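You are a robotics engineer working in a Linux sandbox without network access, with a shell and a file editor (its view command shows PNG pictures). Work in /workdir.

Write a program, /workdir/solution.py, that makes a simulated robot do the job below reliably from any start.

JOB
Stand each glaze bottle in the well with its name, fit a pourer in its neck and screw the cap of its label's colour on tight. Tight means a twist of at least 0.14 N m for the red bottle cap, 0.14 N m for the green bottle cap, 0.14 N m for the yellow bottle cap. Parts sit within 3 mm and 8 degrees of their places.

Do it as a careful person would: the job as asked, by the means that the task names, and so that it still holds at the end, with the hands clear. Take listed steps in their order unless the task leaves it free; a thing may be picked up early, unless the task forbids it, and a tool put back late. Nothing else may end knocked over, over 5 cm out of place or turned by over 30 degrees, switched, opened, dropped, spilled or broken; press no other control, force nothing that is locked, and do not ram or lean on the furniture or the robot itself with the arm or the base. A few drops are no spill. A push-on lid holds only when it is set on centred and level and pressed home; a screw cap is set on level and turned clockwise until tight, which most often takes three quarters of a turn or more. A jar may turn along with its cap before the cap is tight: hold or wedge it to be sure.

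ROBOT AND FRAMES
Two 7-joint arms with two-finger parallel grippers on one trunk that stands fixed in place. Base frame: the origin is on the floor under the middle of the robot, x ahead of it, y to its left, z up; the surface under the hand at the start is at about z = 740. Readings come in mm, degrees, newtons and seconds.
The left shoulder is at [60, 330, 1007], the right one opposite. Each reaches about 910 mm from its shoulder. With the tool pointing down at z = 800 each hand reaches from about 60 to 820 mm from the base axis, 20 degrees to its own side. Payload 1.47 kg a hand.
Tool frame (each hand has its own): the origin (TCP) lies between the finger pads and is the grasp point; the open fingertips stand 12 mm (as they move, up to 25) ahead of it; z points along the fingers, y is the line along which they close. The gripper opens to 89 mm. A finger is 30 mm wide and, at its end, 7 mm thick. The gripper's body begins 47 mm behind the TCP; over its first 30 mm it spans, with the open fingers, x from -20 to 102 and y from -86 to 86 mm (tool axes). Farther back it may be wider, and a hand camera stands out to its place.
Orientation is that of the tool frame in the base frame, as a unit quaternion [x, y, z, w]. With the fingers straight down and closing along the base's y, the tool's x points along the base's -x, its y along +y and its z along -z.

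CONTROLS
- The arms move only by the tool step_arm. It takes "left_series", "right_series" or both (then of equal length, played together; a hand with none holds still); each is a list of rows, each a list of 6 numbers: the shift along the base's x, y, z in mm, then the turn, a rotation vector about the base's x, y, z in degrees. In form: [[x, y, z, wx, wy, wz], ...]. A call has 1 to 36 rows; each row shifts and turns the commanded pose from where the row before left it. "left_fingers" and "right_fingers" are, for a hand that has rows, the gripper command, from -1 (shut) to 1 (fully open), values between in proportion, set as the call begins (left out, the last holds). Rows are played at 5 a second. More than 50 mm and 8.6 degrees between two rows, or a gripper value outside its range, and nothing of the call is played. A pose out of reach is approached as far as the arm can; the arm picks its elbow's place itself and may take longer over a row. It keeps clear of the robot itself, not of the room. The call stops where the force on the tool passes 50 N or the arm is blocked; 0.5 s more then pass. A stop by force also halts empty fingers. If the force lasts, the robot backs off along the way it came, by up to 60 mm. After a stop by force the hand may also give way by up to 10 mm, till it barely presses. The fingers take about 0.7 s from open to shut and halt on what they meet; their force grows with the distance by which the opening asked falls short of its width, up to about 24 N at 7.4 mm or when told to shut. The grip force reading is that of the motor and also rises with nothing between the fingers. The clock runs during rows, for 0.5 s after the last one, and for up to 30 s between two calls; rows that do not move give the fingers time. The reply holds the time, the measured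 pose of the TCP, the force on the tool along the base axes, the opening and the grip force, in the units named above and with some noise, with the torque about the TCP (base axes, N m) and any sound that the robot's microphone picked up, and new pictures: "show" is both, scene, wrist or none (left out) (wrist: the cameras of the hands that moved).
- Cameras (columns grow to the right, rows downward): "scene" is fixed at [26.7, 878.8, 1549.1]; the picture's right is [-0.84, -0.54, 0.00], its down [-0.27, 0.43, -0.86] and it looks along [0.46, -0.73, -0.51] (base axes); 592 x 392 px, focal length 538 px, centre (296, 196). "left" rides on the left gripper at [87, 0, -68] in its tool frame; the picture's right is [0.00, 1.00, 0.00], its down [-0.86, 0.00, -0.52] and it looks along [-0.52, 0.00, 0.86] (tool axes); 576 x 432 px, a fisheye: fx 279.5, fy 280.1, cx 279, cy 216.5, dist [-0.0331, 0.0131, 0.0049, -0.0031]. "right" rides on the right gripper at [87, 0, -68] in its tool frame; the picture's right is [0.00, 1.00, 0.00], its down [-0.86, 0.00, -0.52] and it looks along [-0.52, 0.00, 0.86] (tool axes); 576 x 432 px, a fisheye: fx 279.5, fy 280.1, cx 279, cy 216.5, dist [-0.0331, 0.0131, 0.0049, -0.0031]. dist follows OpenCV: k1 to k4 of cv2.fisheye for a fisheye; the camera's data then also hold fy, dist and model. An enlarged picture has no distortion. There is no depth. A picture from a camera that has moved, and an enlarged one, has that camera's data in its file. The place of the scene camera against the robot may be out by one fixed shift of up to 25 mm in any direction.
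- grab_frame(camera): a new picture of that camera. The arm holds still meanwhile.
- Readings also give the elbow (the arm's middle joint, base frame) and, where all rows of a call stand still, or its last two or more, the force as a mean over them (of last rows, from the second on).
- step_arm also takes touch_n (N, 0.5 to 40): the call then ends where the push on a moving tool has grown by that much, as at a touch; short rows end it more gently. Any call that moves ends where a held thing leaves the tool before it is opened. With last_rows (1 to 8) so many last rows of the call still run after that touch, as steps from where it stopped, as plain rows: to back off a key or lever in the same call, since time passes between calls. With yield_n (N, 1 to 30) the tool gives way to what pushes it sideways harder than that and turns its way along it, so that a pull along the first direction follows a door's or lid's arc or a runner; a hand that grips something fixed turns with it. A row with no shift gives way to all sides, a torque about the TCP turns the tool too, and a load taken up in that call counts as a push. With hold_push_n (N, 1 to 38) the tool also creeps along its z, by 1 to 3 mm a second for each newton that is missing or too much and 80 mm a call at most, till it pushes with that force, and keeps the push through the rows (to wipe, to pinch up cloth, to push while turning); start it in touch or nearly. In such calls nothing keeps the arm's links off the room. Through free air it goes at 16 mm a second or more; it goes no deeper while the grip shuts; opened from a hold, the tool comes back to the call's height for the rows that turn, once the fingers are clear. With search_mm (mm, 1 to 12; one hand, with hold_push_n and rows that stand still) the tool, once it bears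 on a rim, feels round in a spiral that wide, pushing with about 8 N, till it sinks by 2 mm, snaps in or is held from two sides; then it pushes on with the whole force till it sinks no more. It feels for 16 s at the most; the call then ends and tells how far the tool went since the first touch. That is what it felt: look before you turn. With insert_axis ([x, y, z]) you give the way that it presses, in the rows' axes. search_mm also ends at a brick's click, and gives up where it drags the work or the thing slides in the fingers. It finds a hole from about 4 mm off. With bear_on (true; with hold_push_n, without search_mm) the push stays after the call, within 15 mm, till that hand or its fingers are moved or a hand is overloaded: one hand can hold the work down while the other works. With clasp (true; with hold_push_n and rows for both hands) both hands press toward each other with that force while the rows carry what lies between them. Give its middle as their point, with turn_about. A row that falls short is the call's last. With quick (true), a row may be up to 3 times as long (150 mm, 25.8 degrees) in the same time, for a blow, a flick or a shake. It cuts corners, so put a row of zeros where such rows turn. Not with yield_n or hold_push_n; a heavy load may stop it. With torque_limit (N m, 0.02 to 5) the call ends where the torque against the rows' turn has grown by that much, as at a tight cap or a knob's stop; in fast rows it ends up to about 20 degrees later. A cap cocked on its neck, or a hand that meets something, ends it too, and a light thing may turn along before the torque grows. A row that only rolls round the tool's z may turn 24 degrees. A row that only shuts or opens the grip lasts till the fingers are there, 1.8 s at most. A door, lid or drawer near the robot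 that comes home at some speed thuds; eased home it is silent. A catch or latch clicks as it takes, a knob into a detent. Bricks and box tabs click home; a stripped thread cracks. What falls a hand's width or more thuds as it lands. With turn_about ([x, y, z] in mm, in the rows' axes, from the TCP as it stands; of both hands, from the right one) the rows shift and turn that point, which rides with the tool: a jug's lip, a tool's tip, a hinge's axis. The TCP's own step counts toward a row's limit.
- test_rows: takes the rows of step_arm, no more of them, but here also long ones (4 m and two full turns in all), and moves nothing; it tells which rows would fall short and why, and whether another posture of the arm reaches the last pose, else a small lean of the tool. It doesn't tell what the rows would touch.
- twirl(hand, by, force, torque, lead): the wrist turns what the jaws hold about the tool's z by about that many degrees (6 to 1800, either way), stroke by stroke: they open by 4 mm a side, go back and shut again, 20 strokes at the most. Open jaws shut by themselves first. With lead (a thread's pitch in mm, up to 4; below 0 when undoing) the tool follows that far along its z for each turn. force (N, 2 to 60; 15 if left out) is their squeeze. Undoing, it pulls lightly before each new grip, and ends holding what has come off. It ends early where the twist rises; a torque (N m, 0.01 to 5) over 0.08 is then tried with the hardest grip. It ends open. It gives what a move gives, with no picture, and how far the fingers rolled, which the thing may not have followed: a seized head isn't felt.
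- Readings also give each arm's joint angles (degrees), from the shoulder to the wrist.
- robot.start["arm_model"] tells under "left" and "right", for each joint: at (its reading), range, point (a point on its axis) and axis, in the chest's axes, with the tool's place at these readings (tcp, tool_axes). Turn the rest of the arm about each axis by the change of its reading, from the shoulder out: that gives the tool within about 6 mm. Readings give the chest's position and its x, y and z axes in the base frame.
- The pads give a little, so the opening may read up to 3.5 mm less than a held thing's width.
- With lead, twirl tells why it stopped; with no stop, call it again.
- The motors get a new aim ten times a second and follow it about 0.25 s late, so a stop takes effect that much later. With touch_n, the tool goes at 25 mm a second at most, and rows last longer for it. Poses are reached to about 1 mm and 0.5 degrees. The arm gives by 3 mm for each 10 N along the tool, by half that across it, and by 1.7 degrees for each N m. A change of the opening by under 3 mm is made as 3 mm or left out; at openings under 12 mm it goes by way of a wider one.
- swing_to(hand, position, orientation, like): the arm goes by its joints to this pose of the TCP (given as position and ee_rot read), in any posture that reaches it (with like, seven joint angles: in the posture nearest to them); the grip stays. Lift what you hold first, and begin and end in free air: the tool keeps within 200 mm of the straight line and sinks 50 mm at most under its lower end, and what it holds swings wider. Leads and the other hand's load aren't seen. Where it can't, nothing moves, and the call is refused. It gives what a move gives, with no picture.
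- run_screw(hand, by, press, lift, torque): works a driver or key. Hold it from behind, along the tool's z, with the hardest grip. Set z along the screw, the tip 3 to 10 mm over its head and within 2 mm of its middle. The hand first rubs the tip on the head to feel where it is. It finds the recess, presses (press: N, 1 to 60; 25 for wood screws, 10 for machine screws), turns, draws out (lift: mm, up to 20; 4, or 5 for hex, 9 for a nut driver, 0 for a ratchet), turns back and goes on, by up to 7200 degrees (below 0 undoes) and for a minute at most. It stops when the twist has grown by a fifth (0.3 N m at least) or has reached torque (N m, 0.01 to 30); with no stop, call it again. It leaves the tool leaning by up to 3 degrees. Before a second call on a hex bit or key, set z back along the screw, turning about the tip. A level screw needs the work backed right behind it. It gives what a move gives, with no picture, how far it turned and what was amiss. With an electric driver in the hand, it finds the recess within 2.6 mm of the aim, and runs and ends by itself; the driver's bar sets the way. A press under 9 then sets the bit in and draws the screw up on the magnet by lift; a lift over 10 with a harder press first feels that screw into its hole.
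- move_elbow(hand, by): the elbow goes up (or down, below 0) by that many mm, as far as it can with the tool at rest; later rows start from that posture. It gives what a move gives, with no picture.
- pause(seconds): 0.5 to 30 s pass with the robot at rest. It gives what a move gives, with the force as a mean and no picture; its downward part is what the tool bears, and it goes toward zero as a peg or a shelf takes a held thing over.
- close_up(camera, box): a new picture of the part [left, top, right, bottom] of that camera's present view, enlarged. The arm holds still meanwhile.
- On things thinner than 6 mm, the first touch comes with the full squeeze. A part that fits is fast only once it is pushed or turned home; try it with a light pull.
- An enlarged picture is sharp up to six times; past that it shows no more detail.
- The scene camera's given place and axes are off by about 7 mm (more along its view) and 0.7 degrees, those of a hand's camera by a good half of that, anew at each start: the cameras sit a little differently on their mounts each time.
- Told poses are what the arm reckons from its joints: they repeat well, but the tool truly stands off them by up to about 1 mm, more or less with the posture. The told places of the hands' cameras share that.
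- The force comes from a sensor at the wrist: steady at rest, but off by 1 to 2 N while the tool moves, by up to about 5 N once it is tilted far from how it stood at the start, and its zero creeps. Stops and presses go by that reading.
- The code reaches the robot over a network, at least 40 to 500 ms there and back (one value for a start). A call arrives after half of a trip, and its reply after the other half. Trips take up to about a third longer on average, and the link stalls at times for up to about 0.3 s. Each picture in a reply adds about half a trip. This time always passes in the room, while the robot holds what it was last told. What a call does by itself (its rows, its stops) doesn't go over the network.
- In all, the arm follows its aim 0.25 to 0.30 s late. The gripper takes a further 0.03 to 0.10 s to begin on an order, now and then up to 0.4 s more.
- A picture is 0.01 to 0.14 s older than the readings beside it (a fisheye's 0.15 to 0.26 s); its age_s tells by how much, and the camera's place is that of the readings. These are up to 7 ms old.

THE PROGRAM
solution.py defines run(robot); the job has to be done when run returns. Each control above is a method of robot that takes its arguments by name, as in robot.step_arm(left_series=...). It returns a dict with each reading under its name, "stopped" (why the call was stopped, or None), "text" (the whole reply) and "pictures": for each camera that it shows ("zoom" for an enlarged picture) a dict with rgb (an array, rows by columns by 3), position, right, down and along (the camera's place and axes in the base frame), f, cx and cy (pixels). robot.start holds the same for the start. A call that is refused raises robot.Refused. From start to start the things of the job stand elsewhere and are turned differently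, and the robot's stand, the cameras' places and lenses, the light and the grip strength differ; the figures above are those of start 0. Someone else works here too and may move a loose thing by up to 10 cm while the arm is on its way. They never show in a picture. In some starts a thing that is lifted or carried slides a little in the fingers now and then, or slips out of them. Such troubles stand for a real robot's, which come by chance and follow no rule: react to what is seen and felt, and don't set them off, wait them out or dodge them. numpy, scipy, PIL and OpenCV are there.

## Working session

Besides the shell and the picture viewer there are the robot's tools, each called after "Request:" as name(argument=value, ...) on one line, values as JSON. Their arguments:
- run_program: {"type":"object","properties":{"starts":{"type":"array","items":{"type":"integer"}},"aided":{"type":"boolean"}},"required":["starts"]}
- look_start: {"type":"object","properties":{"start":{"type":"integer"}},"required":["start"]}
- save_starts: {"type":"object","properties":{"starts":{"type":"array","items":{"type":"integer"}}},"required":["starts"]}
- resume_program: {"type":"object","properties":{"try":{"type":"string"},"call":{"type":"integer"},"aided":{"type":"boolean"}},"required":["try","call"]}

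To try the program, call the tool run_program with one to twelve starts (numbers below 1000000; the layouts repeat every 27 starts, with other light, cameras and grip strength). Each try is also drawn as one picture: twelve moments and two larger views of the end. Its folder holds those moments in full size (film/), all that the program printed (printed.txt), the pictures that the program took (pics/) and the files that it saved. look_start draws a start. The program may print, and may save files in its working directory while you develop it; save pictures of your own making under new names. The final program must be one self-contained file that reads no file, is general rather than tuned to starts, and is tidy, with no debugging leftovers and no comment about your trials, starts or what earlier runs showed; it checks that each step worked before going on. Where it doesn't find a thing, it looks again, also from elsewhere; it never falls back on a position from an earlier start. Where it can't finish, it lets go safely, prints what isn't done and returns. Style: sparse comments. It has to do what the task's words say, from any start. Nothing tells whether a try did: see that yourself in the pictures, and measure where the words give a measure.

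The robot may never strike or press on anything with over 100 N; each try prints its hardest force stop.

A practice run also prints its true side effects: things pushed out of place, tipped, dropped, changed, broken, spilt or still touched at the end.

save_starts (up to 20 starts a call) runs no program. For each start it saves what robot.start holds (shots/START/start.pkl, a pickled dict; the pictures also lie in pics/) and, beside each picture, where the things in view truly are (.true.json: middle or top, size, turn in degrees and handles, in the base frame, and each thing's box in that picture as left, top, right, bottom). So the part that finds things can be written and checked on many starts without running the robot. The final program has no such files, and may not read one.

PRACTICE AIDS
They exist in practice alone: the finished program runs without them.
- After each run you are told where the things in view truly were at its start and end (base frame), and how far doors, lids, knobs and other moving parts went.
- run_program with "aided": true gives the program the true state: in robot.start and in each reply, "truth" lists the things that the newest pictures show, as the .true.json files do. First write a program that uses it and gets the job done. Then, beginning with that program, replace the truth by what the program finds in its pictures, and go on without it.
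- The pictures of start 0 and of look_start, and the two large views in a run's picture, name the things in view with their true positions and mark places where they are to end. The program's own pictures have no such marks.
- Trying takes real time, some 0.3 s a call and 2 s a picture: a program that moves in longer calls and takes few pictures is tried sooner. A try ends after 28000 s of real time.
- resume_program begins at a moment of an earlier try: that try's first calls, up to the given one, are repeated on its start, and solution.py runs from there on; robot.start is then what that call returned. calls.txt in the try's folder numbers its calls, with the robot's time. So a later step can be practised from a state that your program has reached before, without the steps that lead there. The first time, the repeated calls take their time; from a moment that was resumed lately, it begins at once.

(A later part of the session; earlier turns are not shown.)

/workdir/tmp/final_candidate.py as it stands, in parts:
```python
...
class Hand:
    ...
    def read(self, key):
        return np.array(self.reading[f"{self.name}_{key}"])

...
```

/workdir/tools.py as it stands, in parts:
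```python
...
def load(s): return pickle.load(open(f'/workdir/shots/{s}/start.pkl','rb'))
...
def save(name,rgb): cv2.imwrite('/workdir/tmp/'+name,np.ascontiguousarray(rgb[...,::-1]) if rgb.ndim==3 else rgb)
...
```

View /workdir/runs/051_start27022/film.png

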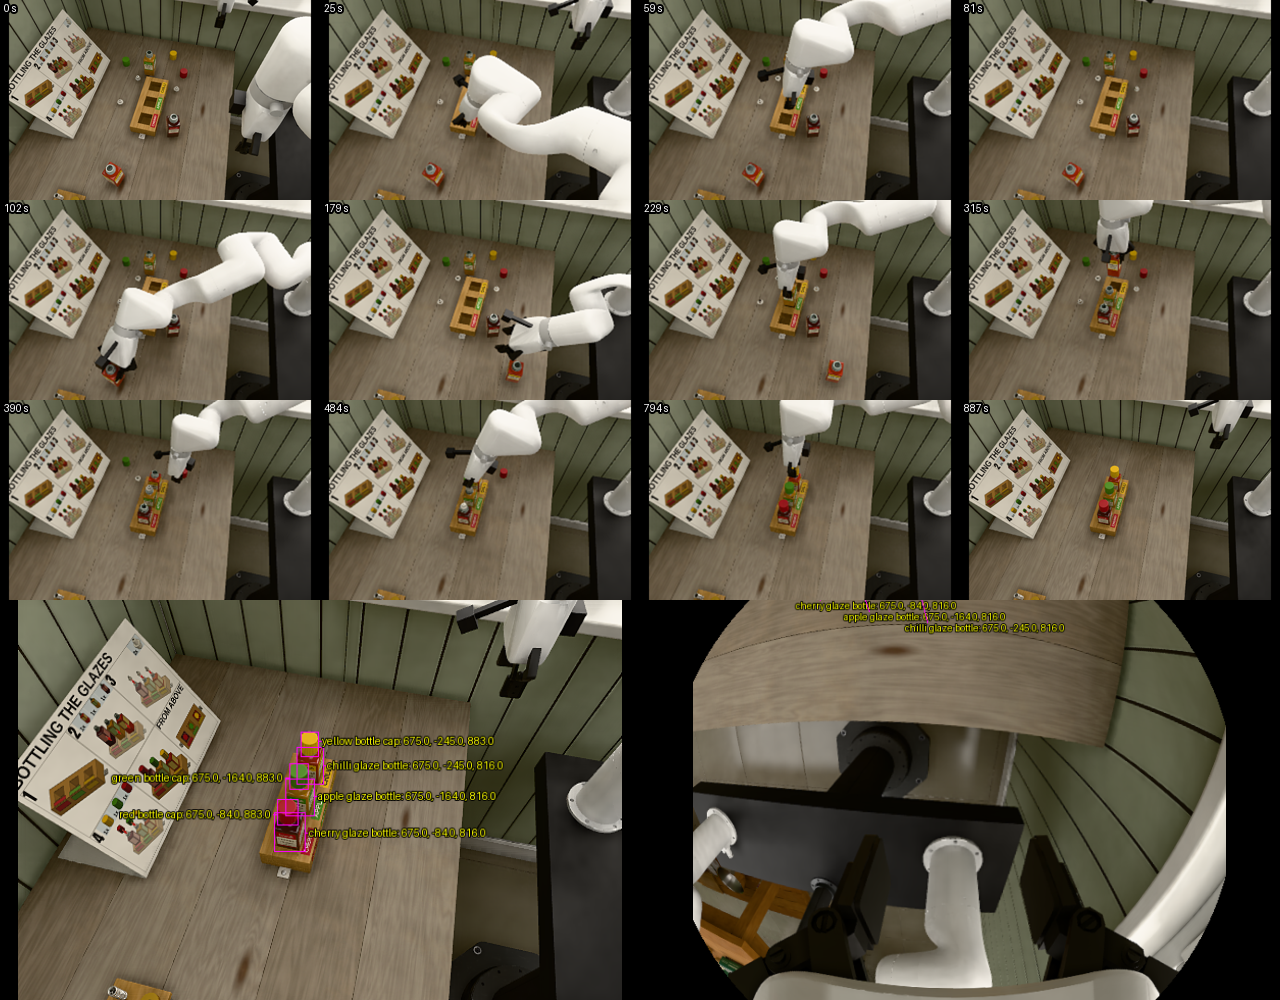

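Request:
run_program(starts=[27024,27025,27026,27027,27028,27029,27030,27031,27032,27033,27034,27035])

```text
start 27024: the program ran to its end; ended at 889 s after 426 calls; force stops 0; side effects: none; picture: runs/052_start27024/film.png
truly, at the start (base frame, mm): cherry glaze bottle middle [530.0, 155.0, 804.0], turned -18.0 degrees; white pourer middle [726.0, -304.0, 752.0], turned -116.0 degrees; apple glaze bottle middle [672.0, 218.0, 804.0], turned -178.0 degrees; white pourer middle [765.0, 2.0, 752.0], turned -6.0 degrees; chilli glaze bottle middle [682.0, 152.0, 804.0], turned -10.0 degrees; white pourer middle [726.0, -170.0, 752.0], turned 120.0 degrees; red bottle cap middle [457.0, -229.0, 757.0], turned 90.0 degrees; green bottle cap middle [583.0, -253.0, 757.0], turned -75.0 degrees; yellow bottle cap middle [692.0, -85.0, 757.0], turned -79.0 degrees; ripe cherry middle [583.0, 388.0, 754.0], turned -115.0 degrees; ripe cherry middle [637.0, 390.0, 754.0], turned 44.0 degrees; ripe cherry middle [583.0, 441.0, 754.0], turned 178.0 degrees; ripe cherry middle [637.0, 439.0, 754.0], turned -23.0 degrees; shallow cherry dish middle [610.0, 440.0, 746.0], turned -90.0 degrees; brass thumb nut middle [723.0, 352.0, 759.0], turned -90.0 degrees; ripe cherry middle [584.0, 493.0, 754.0], turned 111.0 degrees
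truly, at the end (base frame, mm): cherry glaze bottle middle [575.0, 15.0, 816.0], turned -89.0 degrees; white pourer middle [574.0, -66.0, 883.0], turned -84.0 degrees; apple glaze bottle middle [574.0, -65.0, 816.0], turned 90.0 degrees; white pourer middle [576.0, 15.0, 883.0], turned -20.0 degrees; chilli glaze bottle middle [575.0, -145.0, 816.0], turned 92.0 degrees; white pourer middle [575.0, -145.0, 883.0], turned 122.0 degrees; red bottle cap middle [575.0, 15.0, 883.0], turned 106.0 degrees; green bottle cap middle [574.0, -65.0, 883.0], turned 0.0 degrees; yellow bottle cap middle [575.0, -145.0, 883.0], turned -77.0 degrees; ripe cherry middle [583.0, 388.0, 754.0], turned -115.0 degrees; ripe cherry middle [583.0, 441.0, 754.0], turned 178.0 degrees; ripe cherry middle [637.0, 390.0, 754.0], turned 44.0 degrees; ripe cherry middle [584.0, 493.0, 754.0], turned 111.0 degrees; shallow cherry dish middle [610.0, 440.0, 746.0], turned -90.0 degrees; ripe cherry middle [637.0, 439.0, 754.0], turned -23.0 degrees
apple: the white pourer is not where it was

start 27025: the program ran to its end; ended at 890 s after 430 calls; force stops 0; side effects: none; picture: runs/052_start27025/film.png
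truly, at the start (base frame, mm): cherry glaze bottle middle [468.0, 189.0, 804.0], turned -87.0 degrees; white pourer middle [631.0, -314.0, 752.0], turned -102.0 degrees; apple glaze bottle middle [660.0, 195.0, 804.0], turned -118.0 degrees; white pourer middle [676.0, -70.0, 752.0], turned 47.0 degrees; chilli glaze bottle middle [678.0, -137.0, 804.0], turned -157.0 degrees; white pourer middle [489.0, -248.0, 752.0], turned -117.0 degrees; red bottle cap middle [688.0, -331.0, 757.0], turned 134.0 degrees; green bottle cap middle [666.0, -237.0, 757.0], turned 48.0 degrees; yellow bottle cap middle [767.0, -37.0, 757.0], turned 88.0 degrees; ripe cherry middle [583.0, 388.0, 754.0], turned -115.0 degrees; ripe cherry middle [637.0, 390.0, 754.0], turned 44.0 degrees; ripe cherry middle [583.0, 441.0, 754.0], turned 178.0 degrees; shallow cherry dish middle [610.0, 440.0, 746.0], turned -90.0 degrees; ripe cherry middle [637.0, 439.0, 754.0], turned -23.0 degrees; brass thumb nut middle [723.0, 352.0, 759.0], turned -90.0 degrees; ripe cherry middle [584.0, 493.0, 754.0], turned 111.0 degrees
truly, at the end (base frame, mm): cherry glaze bottle middle [575.0, 15.0, 816.0], turned -179.0 degrees; white pourer middle [575.0, 15.0, 883.0], turned -61.0 degrees; apple glaze bottle middle [576.0, -65.0, 816.0], turned -180.0 degrees; white pourer middle [575.0, -145.0, 883.0], turned 47.0 degrees; chilli glaze bottle middle [575.0, -145.0, 816.0], turned -180.0 degrees; white pourer middle [576.0, -65.0, 883.0], turned -85.0 degrees; red bottle cap middle [575.0, 15.0, 883.0], turned 137.0 degrees; green bottle cap middle [576.0, -65.0, 883.0], turned 78.0 degrees; yellow bottle cap middle [575.0, -145.0, 883.0], turned 73.0 degrees; ripe cherry middle [583.0, 388.0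, 754.0], turned -115.0 degrees; ripe cherry middle [583.0, 441.0, 754.0], turned 178.0 degrees; ripe cherry middle [637.0, 390.0, 754.0], turned 44.0 degrees; ripe cherry middle [584.0, 493.0, 754.0], turned 111.0 degrees; shallow cherry dish middle [610.0, 440.0, 746.0], turned -90.0 degrees; ripe cherry middle [637.0, 439.0, 754.0], turned -23.0 degrees
cherry: the red cap is not where it was

start 27026: the program ran to its end; ended at 858 s after 424 calls; force stops 0; side effects: none; picture: runs/052_start27026/film.png
truly, at the start (base frame, mm): cherry glaze bottle middle [700.0, -44.0, 804.0], turned 32.0 degrees; white pourer middle [765.0, -194.0, 752.0], turned -19.0 degrees; apple glaze bottle middle [681.0, 92.0, 804.0], turned 40.0 degrees; white pourer middle [560.0, -260.0, 752.0], turned -121.0 degrees; chilli glaze bottle middle [773.0, 176.0, 804.0], turned 101.0 degrees; white pourer middle [570.0, -413.0, 752.0], turned -4.0 degrees; red bottle cap middle [768.0, -340.0, 757.0], turned 102.0 degrees; green bottle cap middle [855.0, -426.0, 757.0], turned 70.0 degrees; yellow bottle cap middle [721.0, -123.0, 757.0], turned 25.0 degrees; ripe cherry middle [583.0, 388.0, 754.0], turned -115.0 degrees; ripe cherry middle [637.0, 390.0, 754.0], turned 44.0 degrees; ripe cherry middle [583.0, 441.0, 754.0], turned 178.0 degrees; shallow cherry dish middle [610.0, 440.0, 746.0], turned -90.0 degrees; ripe cherry middle [637.0, 439.0, 754.0], turned -23.0 degrees; brass thumb nut middle [723.0, 352.0, 759.0], turned -90.0 degrees; ripe cherry middle [584.0, 493.0, 754.0], turned 111.0 degrees
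truly, at the end (base frame, mm): cherry glaze bottle middle [575.0, 15.0, 816.0], turned 1.0 degrees; white pourer middle [575.0, -64.0, 883.0], turned 11.0 degrees; apple glaze bottle middle [575.0, -64.0, 816.0], turned 0.0 degrees; white pourer middle [575.0, -146.0, 883.0], turned -103.0 degrees; chilli glaze bottle middle [575.0, -145.0, 816.0], turned 91.0 degrees; white pourer middle [575.0, 15.0, 883.0], turned 27.0 degrees; red bottle cap middle [575.0, 15.0, 883.0], turned -167.0 degrees; green bottle cap middle [575.0, -64.0, 883.0], turned 41.0 degrees; yellow bottle cap middle [575.0, -145.0, 883.0], turned 26.0 degrees; ripe cherry middle [583.0, 388.0, 754.0], turned -115.0 degrees; ripe cherry middle [583.0, 441.0, 754.0], turned 178.0 degrees; ripe cherry middle [637.0, 390.0, 754.0], turned 44.0 degrees; ripe cherry middle [584.0, 493.0, 754.0], turned 111.0 degrees; shallow cherry dish middle [610.0, 440.0, 746.0], turned -90.0 degrees; ripe cherry middle [637.0, 439.0, 754.0], turned -23.0 degrees

start 27027: the program ran to its end; ended at 1072 s after 570 calls; force stops 0; side effects: none; picture: runs/052_start27027/film.png
truly, at the start (base frame, mm): cherry glaze bottle middle [606.0, 185.0, 804.0], turned -16.0 degrees; white pourer middle [699.0, -72.0, 752.0], turned -61.0 degrees; apple glaze bottle middle [419.0, -77.0, 804.0], turned 162.0 degrees; white pourer middle [712.0, -209.0, 752.0], turned -163.0 degrees; chilli glaze bottle middle [712.0, -137.0, 804.0], turned -55.0 degrees; white pourer middle [525.0, -323.0, 752.0], turned 59.0 degrees; red bottle cap middle [636.0, -312.0, 757.0], turned -153.0 degrees; green bottle cap middle [785.0, -327.0, 757.0], turned 59.0 degrees; yellow bottle cap middle [624.0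, -162.0, 757.0], turned 22.0 degrees
truly, at the end (base frame, mm): cherry glaze bottle middle [524.0, 15.0, 816.0], turned -90.0 degrees; white pourer middle [526.0, -64.0, 883.0], turned -45.0 degrees; apple glaze bottle middle [525.0, -64.0, 816.0], turned 91.0 degrees; chilli glaze bottle middle [525.0, -145.0, 816.0], turned -90.0 degrees; white pourer middle [525.0, -145.0, 883.0], turned -65.0 degrees; red bottle cap middle [524.0, 15.0, 883.0], turned -107.0 degrees; green bottle cap middle [525.0, -64.0, 883.0], turned 91.0 degrees; yellow bottle cap middle [525.0, -145.0, 883.0], turned 34.0 degrees; ripe cherry middle [533.0, 388.0, 754.0], turned -115.0 degrees; ripe cherry middle [533.0, 441.0, 754.0], turned 178.0 degrees; ripe cherry middle [587.0, 390.0, 754.0], turned 44.0 degrees; ripe cherry middle [534.0, 493.0, 754.0], turned 111.0 degrees; shallow cherry dish middle [560.0, 440.0, 746.0], turned -90.0 degrees; ripe cherry middle [587.0, 439.0, 754.0], turned -23.0 degrees; ripe cherry middle [585.0, 490.0, 754.0], turned -90.0 degrees
chilli: the white pourer left the fingers
chilli: the white pourer left the fingers

start 27028: the program ran to its end; ended at 908 s after 417 calls; force stops 0; side effects: none; picture: runs/052_start27028/film.png
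truly, at the start (base frame, mm): cherry glaze bottle middle [400.0, 39.0, 804.0], turned -38.0 degrees; white pourer middle [469.0, -361.0, 752.0], turned 20.0 degrees; apple glaze bottle middle [664.0, 18.0, 804.0], turned 105.0 degrees; white pourer middle [698.0, -164.0, 752.0], turned -43.0 degrees; chilli glaze bottle middle [561.0, 83.0, 804.0], turned 103.0 degrees; white pourer middle [618.0, -351.0, 752.0], turned -141.0 degrees; red bottle cap middle [685.0, -385.0, 757.0], turned 109.0 degrees; green bottle cap middle [543.0, -491.0, 757.0], turned -155.0 degrees; yellow bottle cap middle [612.0, -407.0, 757.0], turned -27.0 degrees; ripe cherry middle [533.0, 288.0, 754.0], turned -115.0 degrees; ripe cherry middle [587.0, 290.0, 754.0], turned 44.0 degrees; ripe cherry middle [533.0, 341.0, 754.0], turned 178.0 degrees
truly, at the end (base frame, mm): cherry glaze bottle middle [525.0, -85.0, 816.0], turned -89.0 degrees; white pourer middle [525.0, -85.0, 883.0], turned 58.0 degrees; apple glaze bottle middle [525.0, -164.0, 816.0], turned 0.0 degrees; chilli glaze bottle middle [525.0, -245.0, 816.0], turned 91.0 degrees; white pourer middle [525.0, -244.0, 883.0], turned -81.0 degrees; red bottle cap middle [525.0, -85.0, 883.0], turned 156.0 degrees; green bottle cap middle [525.0, -164.0, 883.0], turned 147.0 degrees; yellow bottle cap middle [525.0, -245.0, 883.0], turned 3.0 degrees; ripe cherry middle [533.0, 288.0, 754.0], turned -115.0 degrees; ripe cherry middle [533.0, 341.0, 754.0], turned 178.0 degrees; ripe cherry middle [534.0, 393.0, 754.0], turned 111.0 degrees; shallow cherry dish middle [560.0, 340.0, 746.0], turned -90.0 degrees; ripe cherry middle [587.0, 290.0, 754.0], turned 44.0 degrees; ripe cherry middle [587.0, 339.0, 754.0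], turned -23.0 degrees; ripe cherry middle [586.0, 390.0, 754.0], turned -90.0 degrees; brass thumb nut middle [673.0, 304.0, 759.0], turned -90.0 degrees
chilli: the white pourer is not where it was

start 27029: the program ran to its end; ended at 775 s after 413 calls; force stops 0; side effects: none; picture: runs/052_start27029/film.png
truly, at the start (base frame, mm): cherry glaze bottle middle [779.0, 61.0, 804.0], turned -122.0 degrees; white pourer middle [795.0, -503.0, 752.0], turned 20.0 degrees; apple glaze bottle middle [621.0, 26.0, 804.0], turned -85.0 degrees; white pourer middle [748.0, -481.0, 752.0], turned -135.0 degrees; chilli glaze bottle middle [631.0, 117.0, 804.0], turned 63.0 degrees; white pourer middle [726.0, -167.0, 752.0], turned 150.0 degrees; red bottle cap middle [614.0, -368.0, 757.0], turned 106.0 degrees; green bottle cap middle [694.0, -355.0, 757.0], turned 89.0 degrees; yellow bottle cap middle [652.0, -95.0, 757.0], turned 88.0 degrees; ripe cherry middle [583.0, 288.0, 754.0], turned -115.0 degrees
truly, at the end (base frame, mm): cherry glaze bottle middle [575.0, -85.0, 816.0], turned -178.0 degrees; white pourer middle [575.0, -84.0, 883.0], turned 112.0 degrees; apple glaze bottle middle [575.0, -165.0, 816.0], turned 0.0 degrees; white pourer middle [575.0, -165.0, 883.0], turned 152.0 degrees; chilli glaze bottle middle [575.0, -245.0, 816.0], turned 1.0 degrees; red bottle cap middle [575.0, -85.0, 883.0], turned 139.0 degrees; green bottle cap middle [575.0, -165.0, 883.0], turned 120.0 degrees; yellow bottle cap middle [575.0, -245.0, 883.0], turned 89.0 degrees; ripe cherry middle [583.0, 288.0, 754.0], turned -115.0 degrees; ripe cherry middle [583.0, 341.0, 754.0], turned 178.0 degrees; ripe cherry middle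 [584.0, 393.0, 754.0], turned 111.0 degrees; shallow cherry dish middle [610.0, 340.0, 746.0], turned -90.0 degrees; ripe cherry middle [637.0, 290.0, 754.0], turned 44.0 degrees; ripe cherry middle [637.0, 339.0, 754.0], turned -23.0 degrees; ripe cherry middle [636.0, 390.0, 754.0], turned -90.0 degrees

start 27030: the program ran to its end; ended at 852 s after 415 calls; force stops 0; side effects: none; picture: runs/052_start27030/film.png
truly, at the start (base frame, mm): cherry glaze bottle middle [358.0, 9.0, 804.0], turned -39.0 degrees; white pourer middle [401.0, -107.0, 752.0], turned 88.0 degrees; apple glaze bottle middle [688.0, 41.0, 804.0], turned -49.0 degrees; white pourer middle [646.0, -268.0, 752.0], turned -54.0 degrees; chilli glaze bottle middle [550.0, 114.0, 804.0], turned 50.0 degrees; white pourer middle [617.0, -341.0, 752.0], turned 113.0 degrees; red bottle cap middle [715.0, -114.0, 757.0], turned -174.0 degrees; green bottle cap middle [692.0, -423.0, 757.0], turned -54.0 degrees; yellow bottle cap middle [647.0, -149.0, 757.0], turned -144.0 degrees; ripe cherry middle [533.0, 338.0, 754.0], turned -115.0 degrees
truly, at the end (base frame, mm): cherry glaze bottle middle [525.0, -35.0, 816.0], turned -91.0 degrees; white pourer middle [525.0, -114.0, 883.0], turned 90.0 degrees; apple glaze bottle middle [526.0, -114.0, 816.0], turned -89.0 degrees; white pourer middle [526.0, -195.0, 883.0], turned -40.0 degrees; chilli glaze bottle middle [525.0, -195.0, 816.0], turned 0.0 degrees; white pourer middle [524.0, -35.0, 883.0], turned 157.0 degrees; red bottle cap middle [525.0, -35.0, 883.0], turned -160.0 degrees; green bottle cap middle [526.0, -114.0, 883.0], turned -45.0 degrees; yellow bottle cap middle [525.0, -195.0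, 883.0], turned -144.0 degrees; ripe cherry middle [533.0, 338.0, 754.0], turned -115.0 degrees; ripe cherry middle [533.0, 391.0, 754.0], turned 178.0 degrees; ripe cherry middle [534.0, 443.0, 754.0], turned 111.0 degrees; ripe cherry middle [587.0, 340.0, 754.0], turned 44.0 degrees; shallow cherry dish middle [560.0, 390.0, 746.0], turned -90.0 degrees; ripe cherry middle [587.0, 389.0, 754.0], turned -23.0 degrees; ripe cherry middle [585.0, 440.0, 754.0], turned -90.0 degrees

start 27031: the program ran to its end; ended at 796 s after 429 calls; force stops 0; side effects: none; picture: runs/052_start27031/film.png
truly, at the start (base frame, mm): cherry glaze bottle middle [740.0, 162.0, 804.0], turned 137.0 degrees; white pourer middle [782.0, -242.0, 752.0], turned 13.0 degrees; apple glaze bottle middle [719.0, 32.0, 804.0], turned -128.0 degrees; white pourer middle [421.0, -155.0, 752.0], turned 74.0 degrees; chilli glaze bottle middle [711.0, -77.0, 804.0], turned -114.0 degrees; red bottle cap middle [719.0, -183.0, 757.0], turned 57.0 degrees; green bottle cap middle [844.0, -394.0, 757.0], turned 34.0 degrees; yellow bottle cap middle [492.0, -304.0, 757.0], turned 56.0 degrees
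truly, at the end (base frame, mm): cherry glaze bottle middle [575.0, 15.0, 816.0], turned 91.0 degrees; white pourer middle [576.0, 15.0, 883.0], turned 44.0 degrees; apple glaze bottle middle [575.0, -65.0, 816.0], turned -178.0 degrees; white pourer middle [575.0, -65.0, 883.0], turned 103.0 degrees; chilli glaze bottle middle [575.0, -145.0, 816.0], turned -90.0 degrees; red bottle cap middle [575.0, 15.0, 883.0], turned 88.0 degrees; green bottle cap middle [575.0, -65.0, 883.0], turned -10.0 degrees; yellow bottle cap middle [575.0, -145.0, 883.0], turned 76.0 degrees; ripe cherry middle [583.0, 388.0, 754.0], turned -115.0 degrees; ripe cherry middle [583.0, 440.0, 754.0], turned 178.0 degrees; ripe cherry middle [637.0, 389.0, 754.0], turned 44.0 degrees; ripe cherry middle [584.0, 493.0, 754.0], turned 111.0 degrees; shallow cherry dish middle [610.0, 440.0, 746.0], turned -90.0 degrees; ripe cherry middle [637.0, 439.0, 754.0], turned -23.0 degrees
chilli: the yellow cap is not where it was

start 27032: the program ran to its end; ended at 828 s after 411 calls; force stops 0; side effects: none; picture: runs/052_start27032/film.png
truly, at the start (base frame, mm): cherry glaze bottle middle [608.0, 86.0, 804.0], turned 70.0 degrees; white pourer middle [422.0, -220.0, 752.0], turned -78.0 degrees; apple glaze bottle middle [495.0, -13.0, 804.0], turned -36.0 degrees; white pourer middle [688.0, -87.0, 752.0], turned -136.0 degrees; chilli glaze bottle middle [600.0, 215.0, 804.0], turned 150.0 degrees; white pourer middle [612.0, -370.0, 752.0], turned -30.0 degrees; red bottle cap middle [452.0, -360.0, 757.0], turned 78.0 degrees; green bottle cap middle [388.0, -146.0, 757.0], turned 146.0 degrees; yellow bottle cap middle [475.0, -150.0, 757.0], turned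 -1.0 degrees; ripe cherry middle [583.0, 338.0, 754.0], turned -115.0 degrees
truly, at the end (base frame, mm): cherry glaze bottle middle [575.0, -35.0, 816.0], turned 1.0 degrees; white pourer middle [574.0, -194.0, 883.0], turned -85.0 degrees; apple glaze bottle middle [575.0, -115.0, 816.0], turned -89.0 degrees; white pourer middle [575.0, -115.0, 883.0], turned -134.0 degrees; chilli glaze bottle middle [575.0, -195.0, 816.0], turned 0.0 degrees; white pourer middle [575.0, -34.0, 883.0], turned 22.0 degrees; red bottle cap middle [575.0, -35.0, 883.0], turned 109.0 degrees; green bottle cap middle [575.0, -115.0, 883.0], turned 161.0 degrees; yellow bottle cap middle [575.0, -195.0, 883.0], turned -122.0 degrees; ripe cherry middle [583.0, 338.0, 754.0], turned -115.0 degrees; ripe cherry middle [583.0, 391.0, 754.0], turned 178.0 degrees; ripe cherry middle [584.0, 443.0, 754.0], turned 111.0 degrees; shallow cherry dish middle [610.0, 390.0, 746.0], turned -90.0 degrees; ripe cherry middle [637.0, 389.0, 754.0], turned -23.0 degrees; ripe cherry middle [635.0, 440.0, 754.0], turned -90.0 degrees

start 27033: the program ran to its end; ended at 919 s after 450 calls; force stops 0; side effects: none; picture: runs/052_start27033/film.png
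truly, at the start (base frame, mm): cherry glaze bottle middle [631.0, 251.0, 804.0], turned 119.0 degrees; white pourer middle [707.0, -281.0, 752.0], turned 99.0 degrees; apple glaze bottle middle [690.0, 163.0, 804.0], turned -65.0 degrees; white pourer middle [482.0, -89.0, 752.0], turned -115.0 degrees; chilli glaze bottle middle [505.0, 97.0, 804.0], turned -66.0 degrees; white pourer middle [656.0, -392.0, 752.0], turned -145.0 degrees; red bottle cap middle [751.0, -185.0, 757.0], turned 142.0 degrees; green bottle cap middle [713.0, -106.0, 757.0], turned 175.0 degrees; yellow bottle cap middle [681.0, -41.0, 757.0], turned 87.0 degrees
truly, at the end (base frame, mm): cherry glaze bottle middle [574.0, 15.0, 816.0], turned 0.0 degrees; white pourer middle [574.0, 15.0, 883.0], turned 129.0 degrees; apple glaze bottle middle [574.0, -65.0, 816.0], turned -89.0 degrees; white pourer middle [574.0, -66.0, 883.0], turned -8.0 degrees; chilli glaze bottle middle [575.0, -144.0, 816.0], turned 91.0 degrees; white pourer middle [575.0, -145.0, 883.0], turned -133.0 degrees; red bottle cap middle [574.0, 15.0, 883.0], turned 171.0 degrees; green bottle cap middle [574.0, -65.0, 883.0], turned -170.0 degrees; yellow bottle cap middle [575.0, -144.0, 883.0], turned 87.0 degrees; ripe cherry middle [583.0, 388.0, 754.0], turned -115.0 degrees; ripe cherry middle [583.0, 441.0, 754.0], turned 178.0 degrees; ripe cherry middle [637.0, 390.0, 754.0], turned 44.0 degrees; ripe cherry middle [584.0, 493.0, 754.0], turned 111.0 degrees; shallow cherry dish middle [610.0, 440.0, 746.0], turned -90.0 degrees; ripe cherry middle [637.0, 439.0, 754.0], turned -23.0 degrees
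chilli: the yellow bottle left the fingers
chilli: the yellow bottle left the fingers

start 27034: the program ran to its end; ended at 803 s after 412 calls; force stops 0; side effects: none; picture: runs/052_start27034/film.png
truly, at the start (base frame, mm): cherry glaze bottle middle [575.0, 153.0, 804.0], turned 5.0 degrees; white pourer middle [719.0, -156.0, 752.0], turned 107.0 degrees; apple glaze bottle middle [690.0, 78.0, 804.0], turned 141.0 degrees; white pourer middle [455.0, -169.0, 752.0], turned -142.0 degrees; chilli glaze bottle middle [786.0, 31.0, 804.0], turned 164.0 degrees; white pourer middle [784.0, -247.0, 752.0], turned -152.0 degrees; red bottle cap middle [661.0, -277.0, 757.0], turned -179.0 degrees; green bottle cap middle [572.0, -342.0, 757.0], turned -108.0 degrees; yellow bottle cap middle [703.0, -82.0, 757.0], turned -40.0 degrees; ripe cherry middle [583.0, 388.0, 754.0], turned -115.0 degrees; ripe cherry middle [637.0, 390.0, 754.0], turned 44.0 degrees; ripe cherry middle [583.0, 441.0, 754.0], turned 178.0 degrees
truly, at the end (base frame, mm): cherry glaze bottle middle [575.0, 16.0, 816.0], turned -91.0 degrees; white pourer middle [576.0, -65.0, 883.0], turned 124.0 degrees; apple glaze bottle middle [575.0, -65.0, 816.0], turned 92.0 degrees; white pourer middle [575.0, -145.0, 883.0], turned -171.0 degrees; chilli glaze bottle middle [576.0, -145.0, 816.0], turned -179.0 degrees; white pourer middle [575.0, 15.0, 883.0], turned -120.0 degrees; red bottle cap middle [575.0, 16.0, 883.0], turned -149.0 degrees; green bottle cap middle [575.0, -65.0, 883.0], turned -159.0 degrees; yellow bottle cap middle [576.0, -145.0, 883.0], turned -38.0 degrees; ripe cherry middle [583.0, 388.0, 754.0], turned -115.0 degrees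; ripe cherry middle [583.0, 441.0, 754.0], turned 178.0 degrees; ripe cherry middle [637.0, 390.0, 754.0], turned 44.0 degrees; ripe cherry middle [584.0, 493.0, 754.0], turned 111.0 degrees; shallow cherry dish middle [610.0, 440.0, 746.0], turned -90.0 degrees; ripe cherry middle [637.0, 439.0, 754.0], turned -23.0 degrees

start 27035: the program ran to its end; ended at 934 s after 419 calls; force stops 0; side effects: none; picture: runs/052_start27035/film.png
truly, at the start (base frame, mm): cherry glaze bottle middle [652.0, 33.0, 804.0], turned -153.0 degrees; white pourer middle [881.0, -469.0, 752.0], turned 84.0 degrees; apple glaze bottle middle [772.0, 26.0, 804.0], turned -22.0 degrees; white pourer middle [545.0, -407.0, 752.0], turned 156.0 degrees; chilli glaze bottle middle [452.0, -169.0, 804.0], turned 75.0 degrees; white pourer middle [676.0, -174.0, 752.0], turned -142.0 degrees; red bottle cap middle [719.0, -241.0, 757.0], turned 7.0 degrees; green bottle cap middle [669.0, -119.0, 757.0], turned 174.0 degrees; yellow bottle cap middle [646.0, -472.0, 757.0], turned 134.0 degrees; ripe cherry middle [583.0, 288.0, 754.0], turned -115.0 degrees
truly, at the end (base frame, mm): cherry glaze bottle middle [575.0, -85.0, 816.0], turned 180.0 degrees; white pourer middle [574.0, -85.0, 883.0], turned 27.0 degrees; apple glaze bottle middle [574.0, -164.0, 816.0], turned -90.0 degrees; white pourer middle [574.0, -164.0, 883.0], turned -173.0 degrees; chilli glaze bottle middle [575.0, -244.0, 816.0], turned 91.0 degrees; red bottle cap middle [575.0, -85.0, 883.0], turned 30.0 degrees; green bottle cap middle [574.0, -164.0, 883.0], turned 175.0 degrees; yellow bottle cap middle [575.0, -244.0, 883.0], turned 120.0 degrees; ripe cherry middle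 [583.0, 288.0, 754.0], turned -115.0 degrees; ripe cherry middle [583.0, 341.0, 754.0], turned 178.0 degrees; ripe cherry middle [584.0, 393.0, 754.0], turned 111.0 degrees; shallow cherry dish middle [610.0, 340.0, 746.0], turned -90.0 degrees; ripe cherry middle [637.0, 290.0, 754.0], turned 44.0 degrees; ripe cherry middle [637.0, 339.0, 754.0], turned -23.0 degrees; ripe cherry middle [636.0, 390.0, 754.0], turned -90.0 degrees
```

```bash
cd /workdir && cat > tmp/chk.py <<'EOF'
import glob, json, numpy as np
from PIL import Image, ImageDraw
cases = {"051_start27012": (575,-145), "052_start27027": (524,15), "052_start27028": (525,-164),
         "052_start27029": (575,-245), "052_start27031": (575,-145), "052_start27035": (575,-244)}
sheet = Image.new("RGB", (3*330, 2*330))
for i,(run,xy) in enumerate(cases.items()):
    calls = [l.split() for l in open(f"runs/{run}/calls.txt") if l[0].isdigit()]
    names = {int(c[0]): c[-1] for c in calls}
    best=None
    for n in sorted(names):
        if names[n]=="close_up" and names.get(n-1)=="close_up":
            f=glob.glob(f"runs/{run}/pics/{n:03d}_zoom.json")
            if not f: continue
            j=json.load(open(f[0]))
            d=np.array([*xy,883.])-np.array(j["position"])
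            z=d@np.array(j["along"])
            u=j["cx"]+j["f"]*(d@np.array(j["right"]))/z; v=j["cy"]+j["f"]*(d@np.array(j["down"]))/z
            im=Image.open(f[0][:-5]+".png")
            if abs(u/im.width-.5)<.15 and abs(v/im.height-.5)<.15: best=(n,im)
    print(run,best and best[0])
    if best:
        t=best[1].convert("RGB").resize((330,330)); ImageDraw.Draw(t).text((4,4),f"{run} call {best[0]}",fill="yellow")
        sheet.paste(t,(i%3*330,i//3*330))
sheet.save("tmp/chk.png")
EOF
python3 tmp/chk.py; ls runs/052_start27035/pics | tail -3; tail -2 runs/052_start27035/calls.txt
```

```text
051_start27012 None
052_start27027 None
052_start27028 53
052_start27029 63
052_start27031 None
052_start27035 224
465_zoom.png
468_zoom.json
468_zoom.png
418 930.5 s close_up
419 933.7 s swing_to
```

View /workdir/runs/052_start27027/film.png

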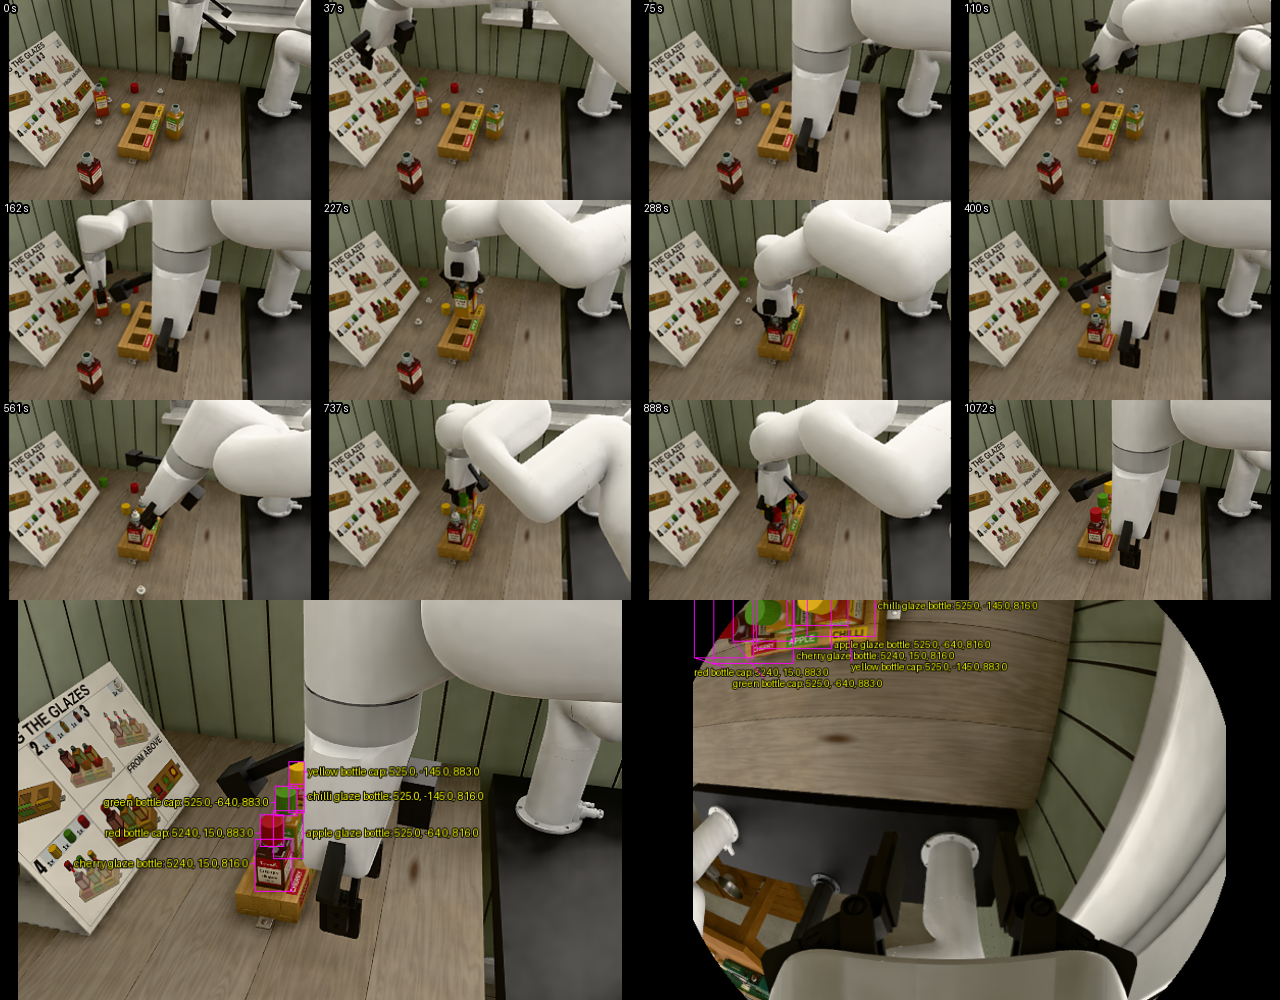

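```bash
cd /workdir && python3 - <<'EOF'
import re
s=open("tmp/chk.py").read()
s=s.replace('''    best=None
''','''    best=None
    ups=[n for n in sorted(names) if names[n]=="close_up"]
    files=sorted(glob.glob(f"runs/{run}/pics/*_zoom.json"))
    print(len(ups),len(files))
    fmap=dict(zip(ups,files))
''').replace('f=glob.glob(f"runs/{run}/pics/{n:03d}_zoom.json")','f=[fmap[n]] if n in fmap else []')
open("tmp/chk.py","w").write(s)
EOF
python3 tmp/chk.py
```

```text
120 120
051_start27012 287
165 165
052_start27027 487
120 120
052_start27028 285
117 117
052_start27029 275
120 120
052_start27031 180
119 119
052_start27035 293
```

View /workdir/tmp/chk.png

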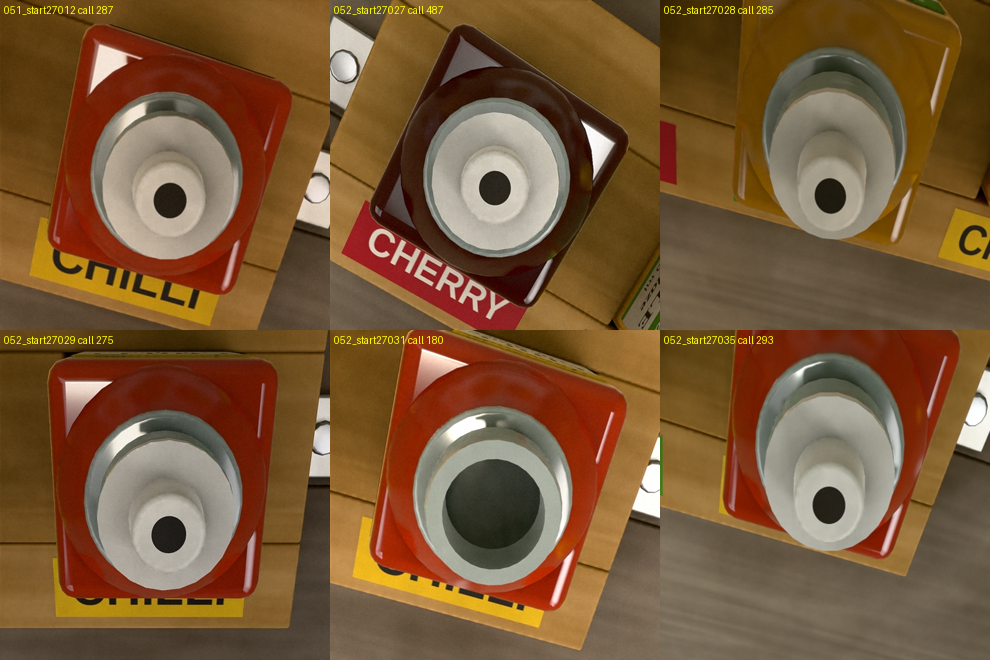

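```bash
cd /workdir && cat > tmp/chk2.py <<'EOF'
import glob, json, numpy as np
from PIL import Image, ImageDraw
run,xy="052_start27031",(575,-145)
calls = [l.split() for l in open(f"runs/{run}/calls.txt") if l[0].isdigit()]
ups=[int(c[0]) for c in calls if c[-1]=="close_up"]
print([c[0] for c in calls if c[-1]=="twirl"])
out=[]
for n,f in zip(ups,sorted(glob.glob(f"runs/{run}/pics/*_zoom.json"))):
    j=json.load(open(f)); d=np.array([*xy,883.])-np.array(j["position"]); z=d@np.array(j["along"])
    u=j["cx"]+j["f"]*(d@np.array(j["right"]))/z; v=j["cy"]+j["f"]*(d@np.array(j["down"]))/z
    im=Image.open(f[:-5]+".png")
    if n>=180 and z>0 and abs(u/im.width-.5)<.4 and abs(v/im.height-.5)<.4: out.append((n,im))
sheet=Image.new("RGB",(4*250,250*((len(out)+3)//4)))
for i,(n,im) in enumerate(out):
    t=im.convert("RGB").resize((250,250)); ImageDraw.Draw(t).text((4,4),f"call {n}",fill="cyan"); sheet.paste(t,(i%4*250,i//4*250))
sheet.save("tmp/chk2.png")
EOF
python3 tmp/chk2.py
```

```text
['321', '322', '375', '376', '421', '422']
```

View /workdir/tmp/chk2.png

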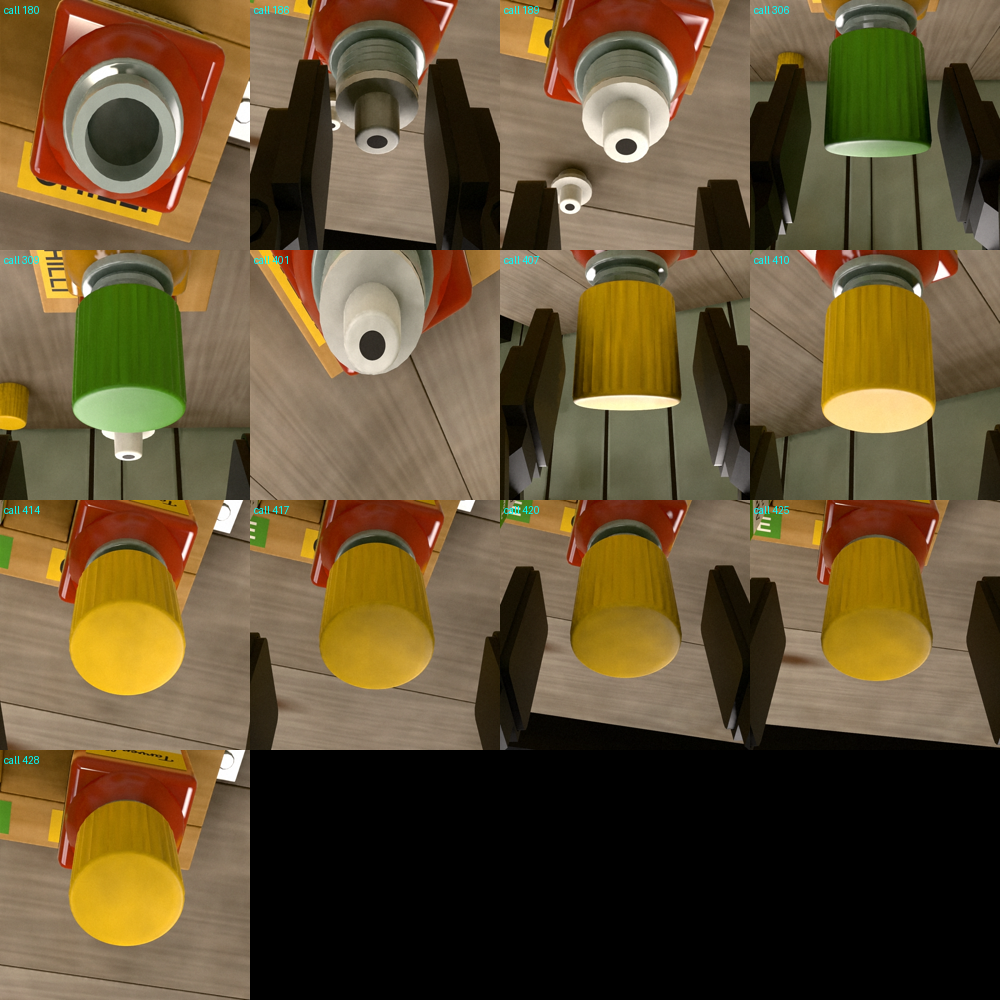

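```bash
cd /workdir && cmp solution.py runs/052_start27035/solution.py && cmp solution.py runs/051_start27012/solution.py && echo same; cat runs/05[12]_start*/printed.txt | sed 's/^[a-z]*: //' | cut -c1-75 | sort | uniq -c; grep -c "" /dev/null; grep -lE "left the (tool|fingers)" runs/05[12]_start*/printed.txt; grep -nE "truth|\.json|\.pkl|imwrite|\.save\(" solution.py
```

```text
same
      2 stopped in row 4 (left hand): the held thing left the tool; the commanded p
      1 stopped in row 4 (right hand): the held thing left the tool; the commanded 
      1 the green cap does not go in
      1 the green cap is not where it was
      2 the red cap is not where it was
      3 the white pourer is not where it was
      2 the white pourer left the fingers
      1 the yellow bottle does not go in
      3 the yellow bottle left the fingers
      1 the yellow cap is not where it was
0
runs/051_start27016/printed.txt
runs/051_start27023/printed.txt
runs/052_start27027/printed.txt
runs/052_start27033/printed.txt
```

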